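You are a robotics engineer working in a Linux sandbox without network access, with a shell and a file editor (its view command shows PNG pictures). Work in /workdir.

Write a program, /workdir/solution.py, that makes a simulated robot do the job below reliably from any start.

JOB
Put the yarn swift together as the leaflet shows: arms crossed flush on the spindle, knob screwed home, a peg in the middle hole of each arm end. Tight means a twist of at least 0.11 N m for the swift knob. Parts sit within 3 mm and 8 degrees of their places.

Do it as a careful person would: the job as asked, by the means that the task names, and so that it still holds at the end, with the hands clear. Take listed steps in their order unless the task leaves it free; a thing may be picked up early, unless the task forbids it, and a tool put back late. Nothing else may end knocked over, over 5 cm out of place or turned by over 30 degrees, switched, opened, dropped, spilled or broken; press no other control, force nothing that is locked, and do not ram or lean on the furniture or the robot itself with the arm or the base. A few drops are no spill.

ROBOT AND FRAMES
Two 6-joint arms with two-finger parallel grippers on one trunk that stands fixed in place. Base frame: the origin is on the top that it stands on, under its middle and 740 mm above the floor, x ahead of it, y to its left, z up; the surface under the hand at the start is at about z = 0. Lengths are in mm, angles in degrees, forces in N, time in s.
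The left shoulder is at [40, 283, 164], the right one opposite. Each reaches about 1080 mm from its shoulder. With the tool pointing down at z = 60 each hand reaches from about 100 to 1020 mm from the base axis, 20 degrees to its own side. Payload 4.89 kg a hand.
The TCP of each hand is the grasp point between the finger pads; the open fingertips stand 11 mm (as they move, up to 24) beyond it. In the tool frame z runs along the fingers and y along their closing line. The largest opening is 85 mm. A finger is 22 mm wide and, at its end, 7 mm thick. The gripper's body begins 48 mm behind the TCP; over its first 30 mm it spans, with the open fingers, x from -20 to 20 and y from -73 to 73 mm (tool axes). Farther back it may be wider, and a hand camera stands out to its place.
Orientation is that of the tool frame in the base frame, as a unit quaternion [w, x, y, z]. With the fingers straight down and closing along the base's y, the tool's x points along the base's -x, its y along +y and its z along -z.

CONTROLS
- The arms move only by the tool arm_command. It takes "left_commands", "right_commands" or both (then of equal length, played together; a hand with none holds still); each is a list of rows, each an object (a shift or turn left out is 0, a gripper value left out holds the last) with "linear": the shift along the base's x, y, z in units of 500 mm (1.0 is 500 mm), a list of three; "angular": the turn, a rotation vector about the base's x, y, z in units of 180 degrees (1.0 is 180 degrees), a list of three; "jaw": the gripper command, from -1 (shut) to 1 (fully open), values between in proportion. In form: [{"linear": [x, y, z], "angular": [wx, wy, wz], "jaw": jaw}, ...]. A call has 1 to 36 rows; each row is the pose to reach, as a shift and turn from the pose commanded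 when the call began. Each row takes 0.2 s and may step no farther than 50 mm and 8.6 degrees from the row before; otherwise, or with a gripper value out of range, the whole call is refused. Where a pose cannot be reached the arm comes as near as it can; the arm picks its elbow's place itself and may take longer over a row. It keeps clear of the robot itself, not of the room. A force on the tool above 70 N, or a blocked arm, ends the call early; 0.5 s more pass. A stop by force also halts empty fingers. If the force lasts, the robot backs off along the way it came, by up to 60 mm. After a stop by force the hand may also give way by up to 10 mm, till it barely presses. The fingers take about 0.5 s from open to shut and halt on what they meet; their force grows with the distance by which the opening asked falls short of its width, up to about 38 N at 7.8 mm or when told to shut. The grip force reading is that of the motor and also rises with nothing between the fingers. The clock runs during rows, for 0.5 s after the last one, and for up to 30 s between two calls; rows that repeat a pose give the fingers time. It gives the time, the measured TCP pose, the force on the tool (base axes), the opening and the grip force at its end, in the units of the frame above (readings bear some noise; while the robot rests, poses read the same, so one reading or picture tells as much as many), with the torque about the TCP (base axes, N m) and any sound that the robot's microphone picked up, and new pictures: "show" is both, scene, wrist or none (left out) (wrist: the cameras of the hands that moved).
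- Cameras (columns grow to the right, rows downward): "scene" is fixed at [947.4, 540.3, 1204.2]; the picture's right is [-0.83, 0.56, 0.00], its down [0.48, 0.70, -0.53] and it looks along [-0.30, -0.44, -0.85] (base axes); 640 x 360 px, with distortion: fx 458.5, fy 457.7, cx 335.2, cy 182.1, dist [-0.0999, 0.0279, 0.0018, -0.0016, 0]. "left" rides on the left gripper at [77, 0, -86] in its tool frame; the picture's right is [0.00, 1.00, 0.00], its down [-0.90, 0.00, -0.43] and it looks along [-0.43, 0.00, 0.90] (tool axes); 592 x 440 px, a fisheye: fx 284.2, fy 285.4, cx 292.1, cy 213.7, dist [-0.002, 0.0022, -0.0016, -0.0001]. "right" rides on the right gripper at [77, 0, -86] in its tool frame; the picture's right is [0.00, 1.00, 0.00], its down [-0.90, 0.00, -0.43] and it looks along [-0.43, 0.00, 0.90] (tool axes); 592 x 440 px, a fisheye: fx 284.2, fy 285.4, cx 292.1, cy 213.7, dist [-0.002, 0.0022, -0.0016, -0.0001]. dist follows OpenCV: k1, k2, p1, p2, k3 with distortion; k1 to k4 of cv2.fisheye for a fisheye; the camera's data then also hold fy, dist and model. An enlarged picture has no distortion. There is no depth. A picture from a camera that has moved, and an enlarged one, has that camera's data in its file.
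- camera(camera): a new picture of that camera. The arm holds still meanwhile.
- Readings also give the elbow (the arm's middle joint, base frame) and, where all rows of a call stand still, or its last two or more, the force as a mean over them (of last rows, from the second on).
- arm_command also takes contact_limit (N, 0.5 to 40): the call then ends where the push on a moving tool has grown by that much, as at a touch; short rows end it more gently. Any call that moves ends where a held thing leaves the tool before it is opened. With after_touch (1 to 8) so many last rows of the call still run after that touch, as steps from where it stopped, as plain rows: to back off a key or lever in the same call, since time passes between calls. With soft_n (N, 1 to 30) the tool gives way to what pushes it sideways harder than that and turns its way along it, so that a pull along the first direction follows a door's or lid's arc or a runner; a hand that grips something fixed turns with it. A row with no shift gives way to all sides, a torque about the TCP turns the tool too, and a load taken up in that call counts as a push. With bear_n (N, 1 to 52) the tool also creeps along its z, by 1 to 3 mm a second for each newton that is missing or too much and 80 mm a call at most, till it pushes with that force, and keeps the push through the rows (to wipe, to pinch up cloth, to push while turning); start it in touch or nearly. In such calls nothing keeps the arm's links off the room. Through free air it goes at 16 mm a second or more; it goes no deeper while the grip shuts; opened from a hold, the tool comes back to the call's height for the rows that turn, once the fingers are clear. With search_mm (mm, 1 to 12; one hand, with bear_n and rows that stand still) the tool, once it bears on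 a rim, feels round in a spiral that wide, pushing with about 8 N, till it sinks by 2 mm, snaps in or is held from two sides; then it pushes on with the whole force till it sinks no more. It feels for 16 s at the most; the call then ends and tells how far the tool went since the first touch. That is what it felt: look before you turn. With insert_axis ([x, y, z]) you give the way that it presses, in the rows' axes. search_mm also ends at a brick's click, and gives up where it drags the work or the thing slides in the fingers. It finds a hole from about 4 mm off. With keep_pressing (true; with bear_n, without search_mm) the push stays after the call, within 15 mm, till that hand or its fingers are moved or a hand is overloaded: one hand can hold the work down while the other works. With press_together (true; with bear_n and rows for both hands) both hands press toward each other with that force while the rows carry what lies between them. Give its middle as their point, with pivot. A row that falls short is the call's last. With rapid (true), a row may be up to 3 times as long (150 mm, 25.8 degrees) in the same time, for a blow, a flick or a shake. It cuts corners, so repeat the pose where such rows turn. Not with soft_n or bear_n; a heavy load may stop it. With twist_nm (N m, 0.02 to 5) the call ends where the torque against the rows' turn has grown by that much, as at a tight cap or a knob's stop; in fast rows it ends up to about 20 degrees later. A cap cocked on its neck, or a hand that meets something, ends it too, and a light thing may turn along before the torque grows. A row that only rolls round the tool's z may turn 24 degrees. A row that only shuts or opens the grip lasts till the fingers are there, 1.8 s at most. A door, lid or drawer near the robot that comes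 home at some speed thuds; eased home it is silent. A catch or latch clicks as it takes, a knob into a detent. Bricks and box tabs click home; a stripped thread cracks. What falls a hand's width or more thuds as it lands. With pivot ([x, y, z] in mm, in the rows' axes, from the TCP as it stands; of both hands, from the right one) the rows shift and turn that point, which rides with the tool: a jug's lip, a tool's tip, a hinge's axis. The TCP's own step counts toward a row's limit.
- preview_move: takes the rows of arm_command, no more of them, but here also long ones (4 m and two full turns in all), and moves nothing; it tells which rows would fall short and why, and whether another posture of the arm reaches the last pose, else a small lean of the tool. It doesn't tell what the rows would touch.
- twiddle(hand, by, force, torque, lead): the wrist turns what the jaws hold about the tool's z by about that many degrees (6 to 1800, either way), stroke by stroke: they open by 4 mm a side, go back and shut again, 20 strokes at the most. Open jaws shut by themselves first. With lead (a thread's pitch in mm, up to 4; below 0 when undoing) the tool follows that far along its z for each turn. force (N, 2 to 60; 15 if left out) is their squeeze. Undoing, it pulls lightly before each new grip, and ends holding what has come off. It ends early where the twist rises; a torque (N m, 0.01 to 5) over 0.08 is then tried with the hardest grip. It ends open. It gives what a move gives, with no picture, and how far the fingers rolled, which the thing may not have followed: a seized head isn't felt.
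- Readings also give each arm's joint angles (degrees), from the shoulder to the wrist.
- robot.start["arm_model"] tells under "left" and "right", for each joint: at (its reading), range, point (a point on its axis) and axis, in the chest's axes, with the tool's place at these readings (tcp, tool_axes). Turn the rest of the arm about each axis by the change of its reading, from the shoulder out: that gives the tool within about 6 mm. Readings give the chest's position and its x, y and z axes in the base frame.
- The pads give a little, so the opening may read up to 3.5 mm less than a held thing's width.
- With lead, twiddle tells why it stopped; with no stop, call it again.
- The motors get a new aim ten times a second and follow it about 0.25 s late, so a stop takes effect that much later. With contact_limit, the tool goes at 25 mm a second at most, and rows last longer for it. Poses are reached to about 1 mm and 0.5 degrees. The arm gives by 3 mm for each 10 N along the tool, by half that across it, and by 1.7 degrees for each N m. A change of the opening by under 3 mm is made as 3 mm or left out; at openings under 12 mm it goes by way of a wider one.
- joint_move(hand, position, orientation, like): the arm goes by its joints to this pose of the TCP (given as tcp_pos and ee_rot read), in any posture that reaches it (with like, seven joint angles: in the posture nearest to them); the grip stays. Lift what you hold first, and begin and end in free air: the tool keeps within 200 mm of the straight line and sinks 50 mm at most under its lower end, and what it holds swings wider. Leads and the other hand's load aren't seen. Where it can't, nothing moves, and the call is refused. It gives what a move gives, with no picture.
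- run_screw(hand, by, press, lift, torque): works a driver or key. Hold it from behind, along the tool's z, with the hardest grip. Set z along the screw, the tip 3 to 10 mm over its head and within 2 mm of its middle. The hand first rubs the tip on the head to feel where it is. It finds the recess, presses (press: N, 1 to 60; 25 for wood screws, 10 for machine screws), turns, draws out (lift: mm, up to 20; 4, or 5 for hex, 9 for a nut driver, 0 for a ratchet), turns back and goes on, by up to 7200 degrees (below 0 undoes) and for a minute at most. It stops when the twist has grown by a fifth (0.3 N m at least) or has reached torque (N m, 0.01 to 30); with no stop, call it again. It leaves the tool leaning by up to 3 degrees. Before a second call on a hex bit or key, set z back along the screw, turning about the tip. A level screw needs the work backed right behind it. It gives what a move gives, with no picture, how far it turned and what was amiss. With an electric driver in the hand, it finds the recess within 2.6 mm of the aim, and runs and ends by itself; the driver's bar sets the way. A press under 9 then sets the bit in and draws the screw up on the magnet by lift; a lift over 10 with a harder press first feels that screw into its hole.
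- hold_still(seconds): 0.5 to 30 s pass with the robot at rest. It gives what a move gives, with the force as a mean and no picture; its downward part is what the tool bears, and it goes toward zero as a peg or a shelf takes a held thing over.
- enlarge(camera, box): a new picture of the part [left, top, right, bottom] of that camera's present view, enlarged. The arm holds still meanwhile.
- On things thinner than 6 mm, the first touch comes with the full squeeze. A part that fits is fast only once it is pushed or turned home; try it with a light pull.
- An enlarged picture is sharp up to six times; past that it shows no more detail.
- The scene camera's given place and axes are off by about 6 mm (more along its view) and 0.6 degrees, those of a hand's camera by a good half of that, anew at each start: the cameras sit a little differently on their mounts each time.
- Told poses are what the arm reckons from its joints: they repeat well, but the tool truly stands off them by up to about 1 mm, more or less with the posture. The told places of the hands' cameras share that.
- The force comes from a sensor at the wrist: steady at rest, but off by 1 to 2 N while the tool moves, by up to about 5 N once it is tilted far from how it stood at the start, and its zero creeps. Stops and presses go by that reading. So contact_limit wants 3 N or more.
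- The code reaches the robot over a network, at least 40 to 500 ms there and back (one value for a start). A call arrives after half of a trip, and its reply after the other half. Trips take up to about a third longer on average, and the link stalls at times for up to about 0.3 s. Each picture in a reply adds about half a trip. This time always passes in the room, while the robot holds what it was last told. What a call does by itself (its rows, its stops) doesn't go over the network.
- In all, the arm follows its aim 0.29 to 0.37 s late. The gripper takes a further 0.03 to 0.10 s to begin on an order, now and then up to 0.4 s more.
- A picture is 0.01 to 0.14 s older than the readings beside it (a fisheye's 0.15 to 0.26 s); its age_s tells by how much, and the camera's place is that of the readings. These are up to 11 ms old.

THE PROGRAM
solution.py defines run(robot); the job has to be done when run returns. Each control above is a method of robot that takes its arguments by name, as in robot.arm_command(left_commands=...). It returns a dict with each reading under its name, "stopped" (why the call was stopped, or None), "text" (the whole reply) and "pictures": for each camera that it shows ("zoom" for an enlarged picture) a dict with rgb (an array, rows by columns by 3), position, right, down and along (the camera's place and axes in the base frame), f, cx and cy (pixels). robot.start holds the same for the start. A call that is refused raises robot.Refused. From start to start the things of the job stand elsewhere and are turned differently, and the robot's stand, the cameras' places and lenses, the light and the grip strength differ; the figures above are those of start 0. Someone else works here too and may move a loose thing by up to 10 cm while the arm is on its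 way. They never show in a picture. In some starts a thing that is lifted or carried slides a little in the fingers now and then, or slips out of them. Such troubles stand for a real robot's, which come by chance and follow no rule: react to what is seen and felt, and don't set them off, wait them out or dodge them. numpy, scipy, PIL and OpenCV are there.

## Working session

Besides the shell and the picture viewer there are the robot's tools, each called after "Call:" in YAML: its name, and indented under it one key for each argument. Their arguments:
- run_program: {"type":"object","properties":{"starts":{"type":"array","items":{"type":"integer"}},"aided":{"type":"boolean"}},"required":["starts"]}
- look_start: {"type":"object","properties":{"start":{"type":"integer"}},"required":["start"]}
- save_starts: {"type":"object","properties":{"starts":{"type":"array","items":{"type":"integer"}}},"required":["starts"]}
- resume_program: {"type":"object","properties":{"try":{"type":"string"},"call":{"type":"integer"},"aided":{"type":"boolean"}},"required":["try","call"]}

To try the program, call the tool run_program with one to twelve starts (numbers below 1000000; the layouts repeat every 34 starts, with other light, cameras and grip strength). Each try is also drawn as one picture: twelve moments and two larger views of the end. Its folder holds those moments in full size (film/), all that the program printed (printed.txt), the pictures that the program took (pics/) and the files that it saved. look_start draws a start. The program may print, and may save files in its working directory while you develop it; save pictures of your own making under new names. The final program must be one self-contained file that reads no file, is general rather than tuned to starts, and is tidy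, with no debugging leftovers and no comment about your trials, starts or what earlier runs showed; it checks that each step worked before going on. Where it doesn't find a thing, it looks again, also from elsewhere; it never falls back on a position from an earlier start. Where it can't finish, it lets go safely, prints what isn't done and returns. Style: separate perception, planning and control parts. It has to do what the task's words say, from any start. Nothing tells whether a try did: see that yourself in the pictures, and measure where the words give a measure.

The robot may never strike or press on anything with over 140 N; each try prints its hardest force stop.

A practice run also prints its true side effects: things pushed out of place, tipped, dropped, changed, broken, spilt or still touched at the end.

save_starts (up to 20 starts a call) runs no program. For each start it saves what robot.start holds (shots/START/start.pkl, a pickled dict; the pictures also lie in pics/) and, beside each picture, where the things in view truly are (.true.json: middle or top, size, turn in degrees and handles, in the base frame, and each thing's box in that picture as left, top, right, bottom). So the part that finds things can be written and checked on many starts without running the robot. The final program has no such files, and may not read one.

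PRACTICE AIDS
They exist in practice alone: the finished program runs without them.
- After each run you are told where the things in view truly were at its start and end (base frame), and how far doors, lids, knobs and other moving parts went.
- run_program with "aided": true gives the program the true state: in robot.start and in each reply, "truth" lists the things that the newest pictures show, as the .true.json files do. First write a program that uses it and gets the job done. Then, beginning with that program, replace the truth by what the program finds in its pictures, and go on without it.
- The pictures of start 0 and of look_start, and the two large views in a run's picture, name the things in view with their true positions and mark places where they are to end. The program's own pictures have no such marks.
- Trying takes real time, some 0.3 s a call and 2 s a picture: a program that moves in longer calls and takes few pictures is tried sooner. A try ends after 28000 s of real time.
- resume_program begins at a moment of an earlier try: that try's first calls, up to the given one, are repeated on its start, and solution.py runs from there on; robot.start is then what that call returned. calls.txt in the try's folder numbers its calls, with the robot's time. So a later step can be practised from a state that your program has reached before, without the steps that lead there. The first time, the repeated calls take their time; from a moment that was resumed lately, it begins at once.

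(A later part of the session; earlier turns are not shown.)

View /workdir/runs/048_start3054/film.png

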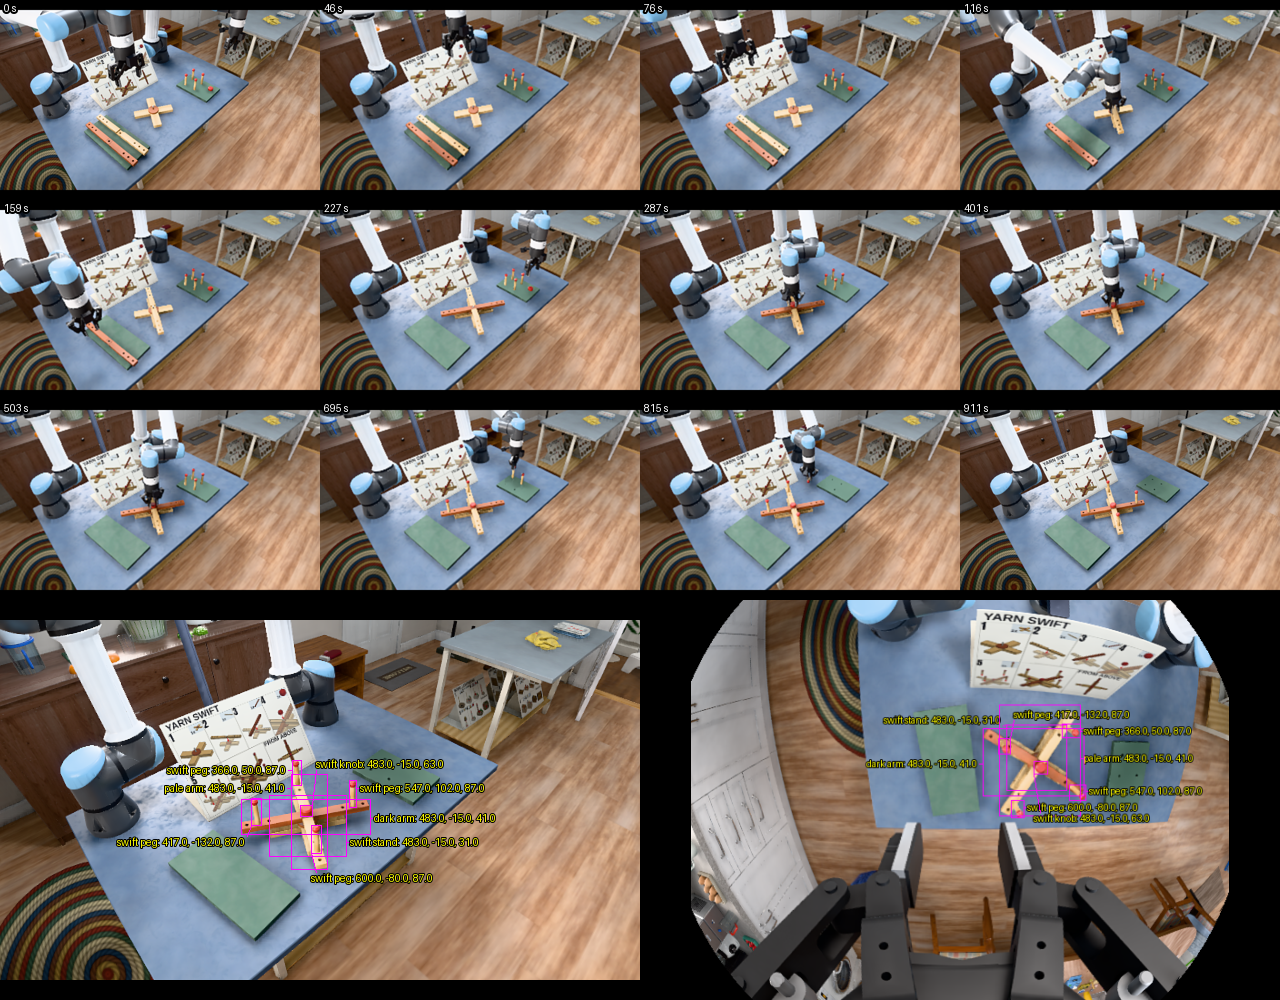

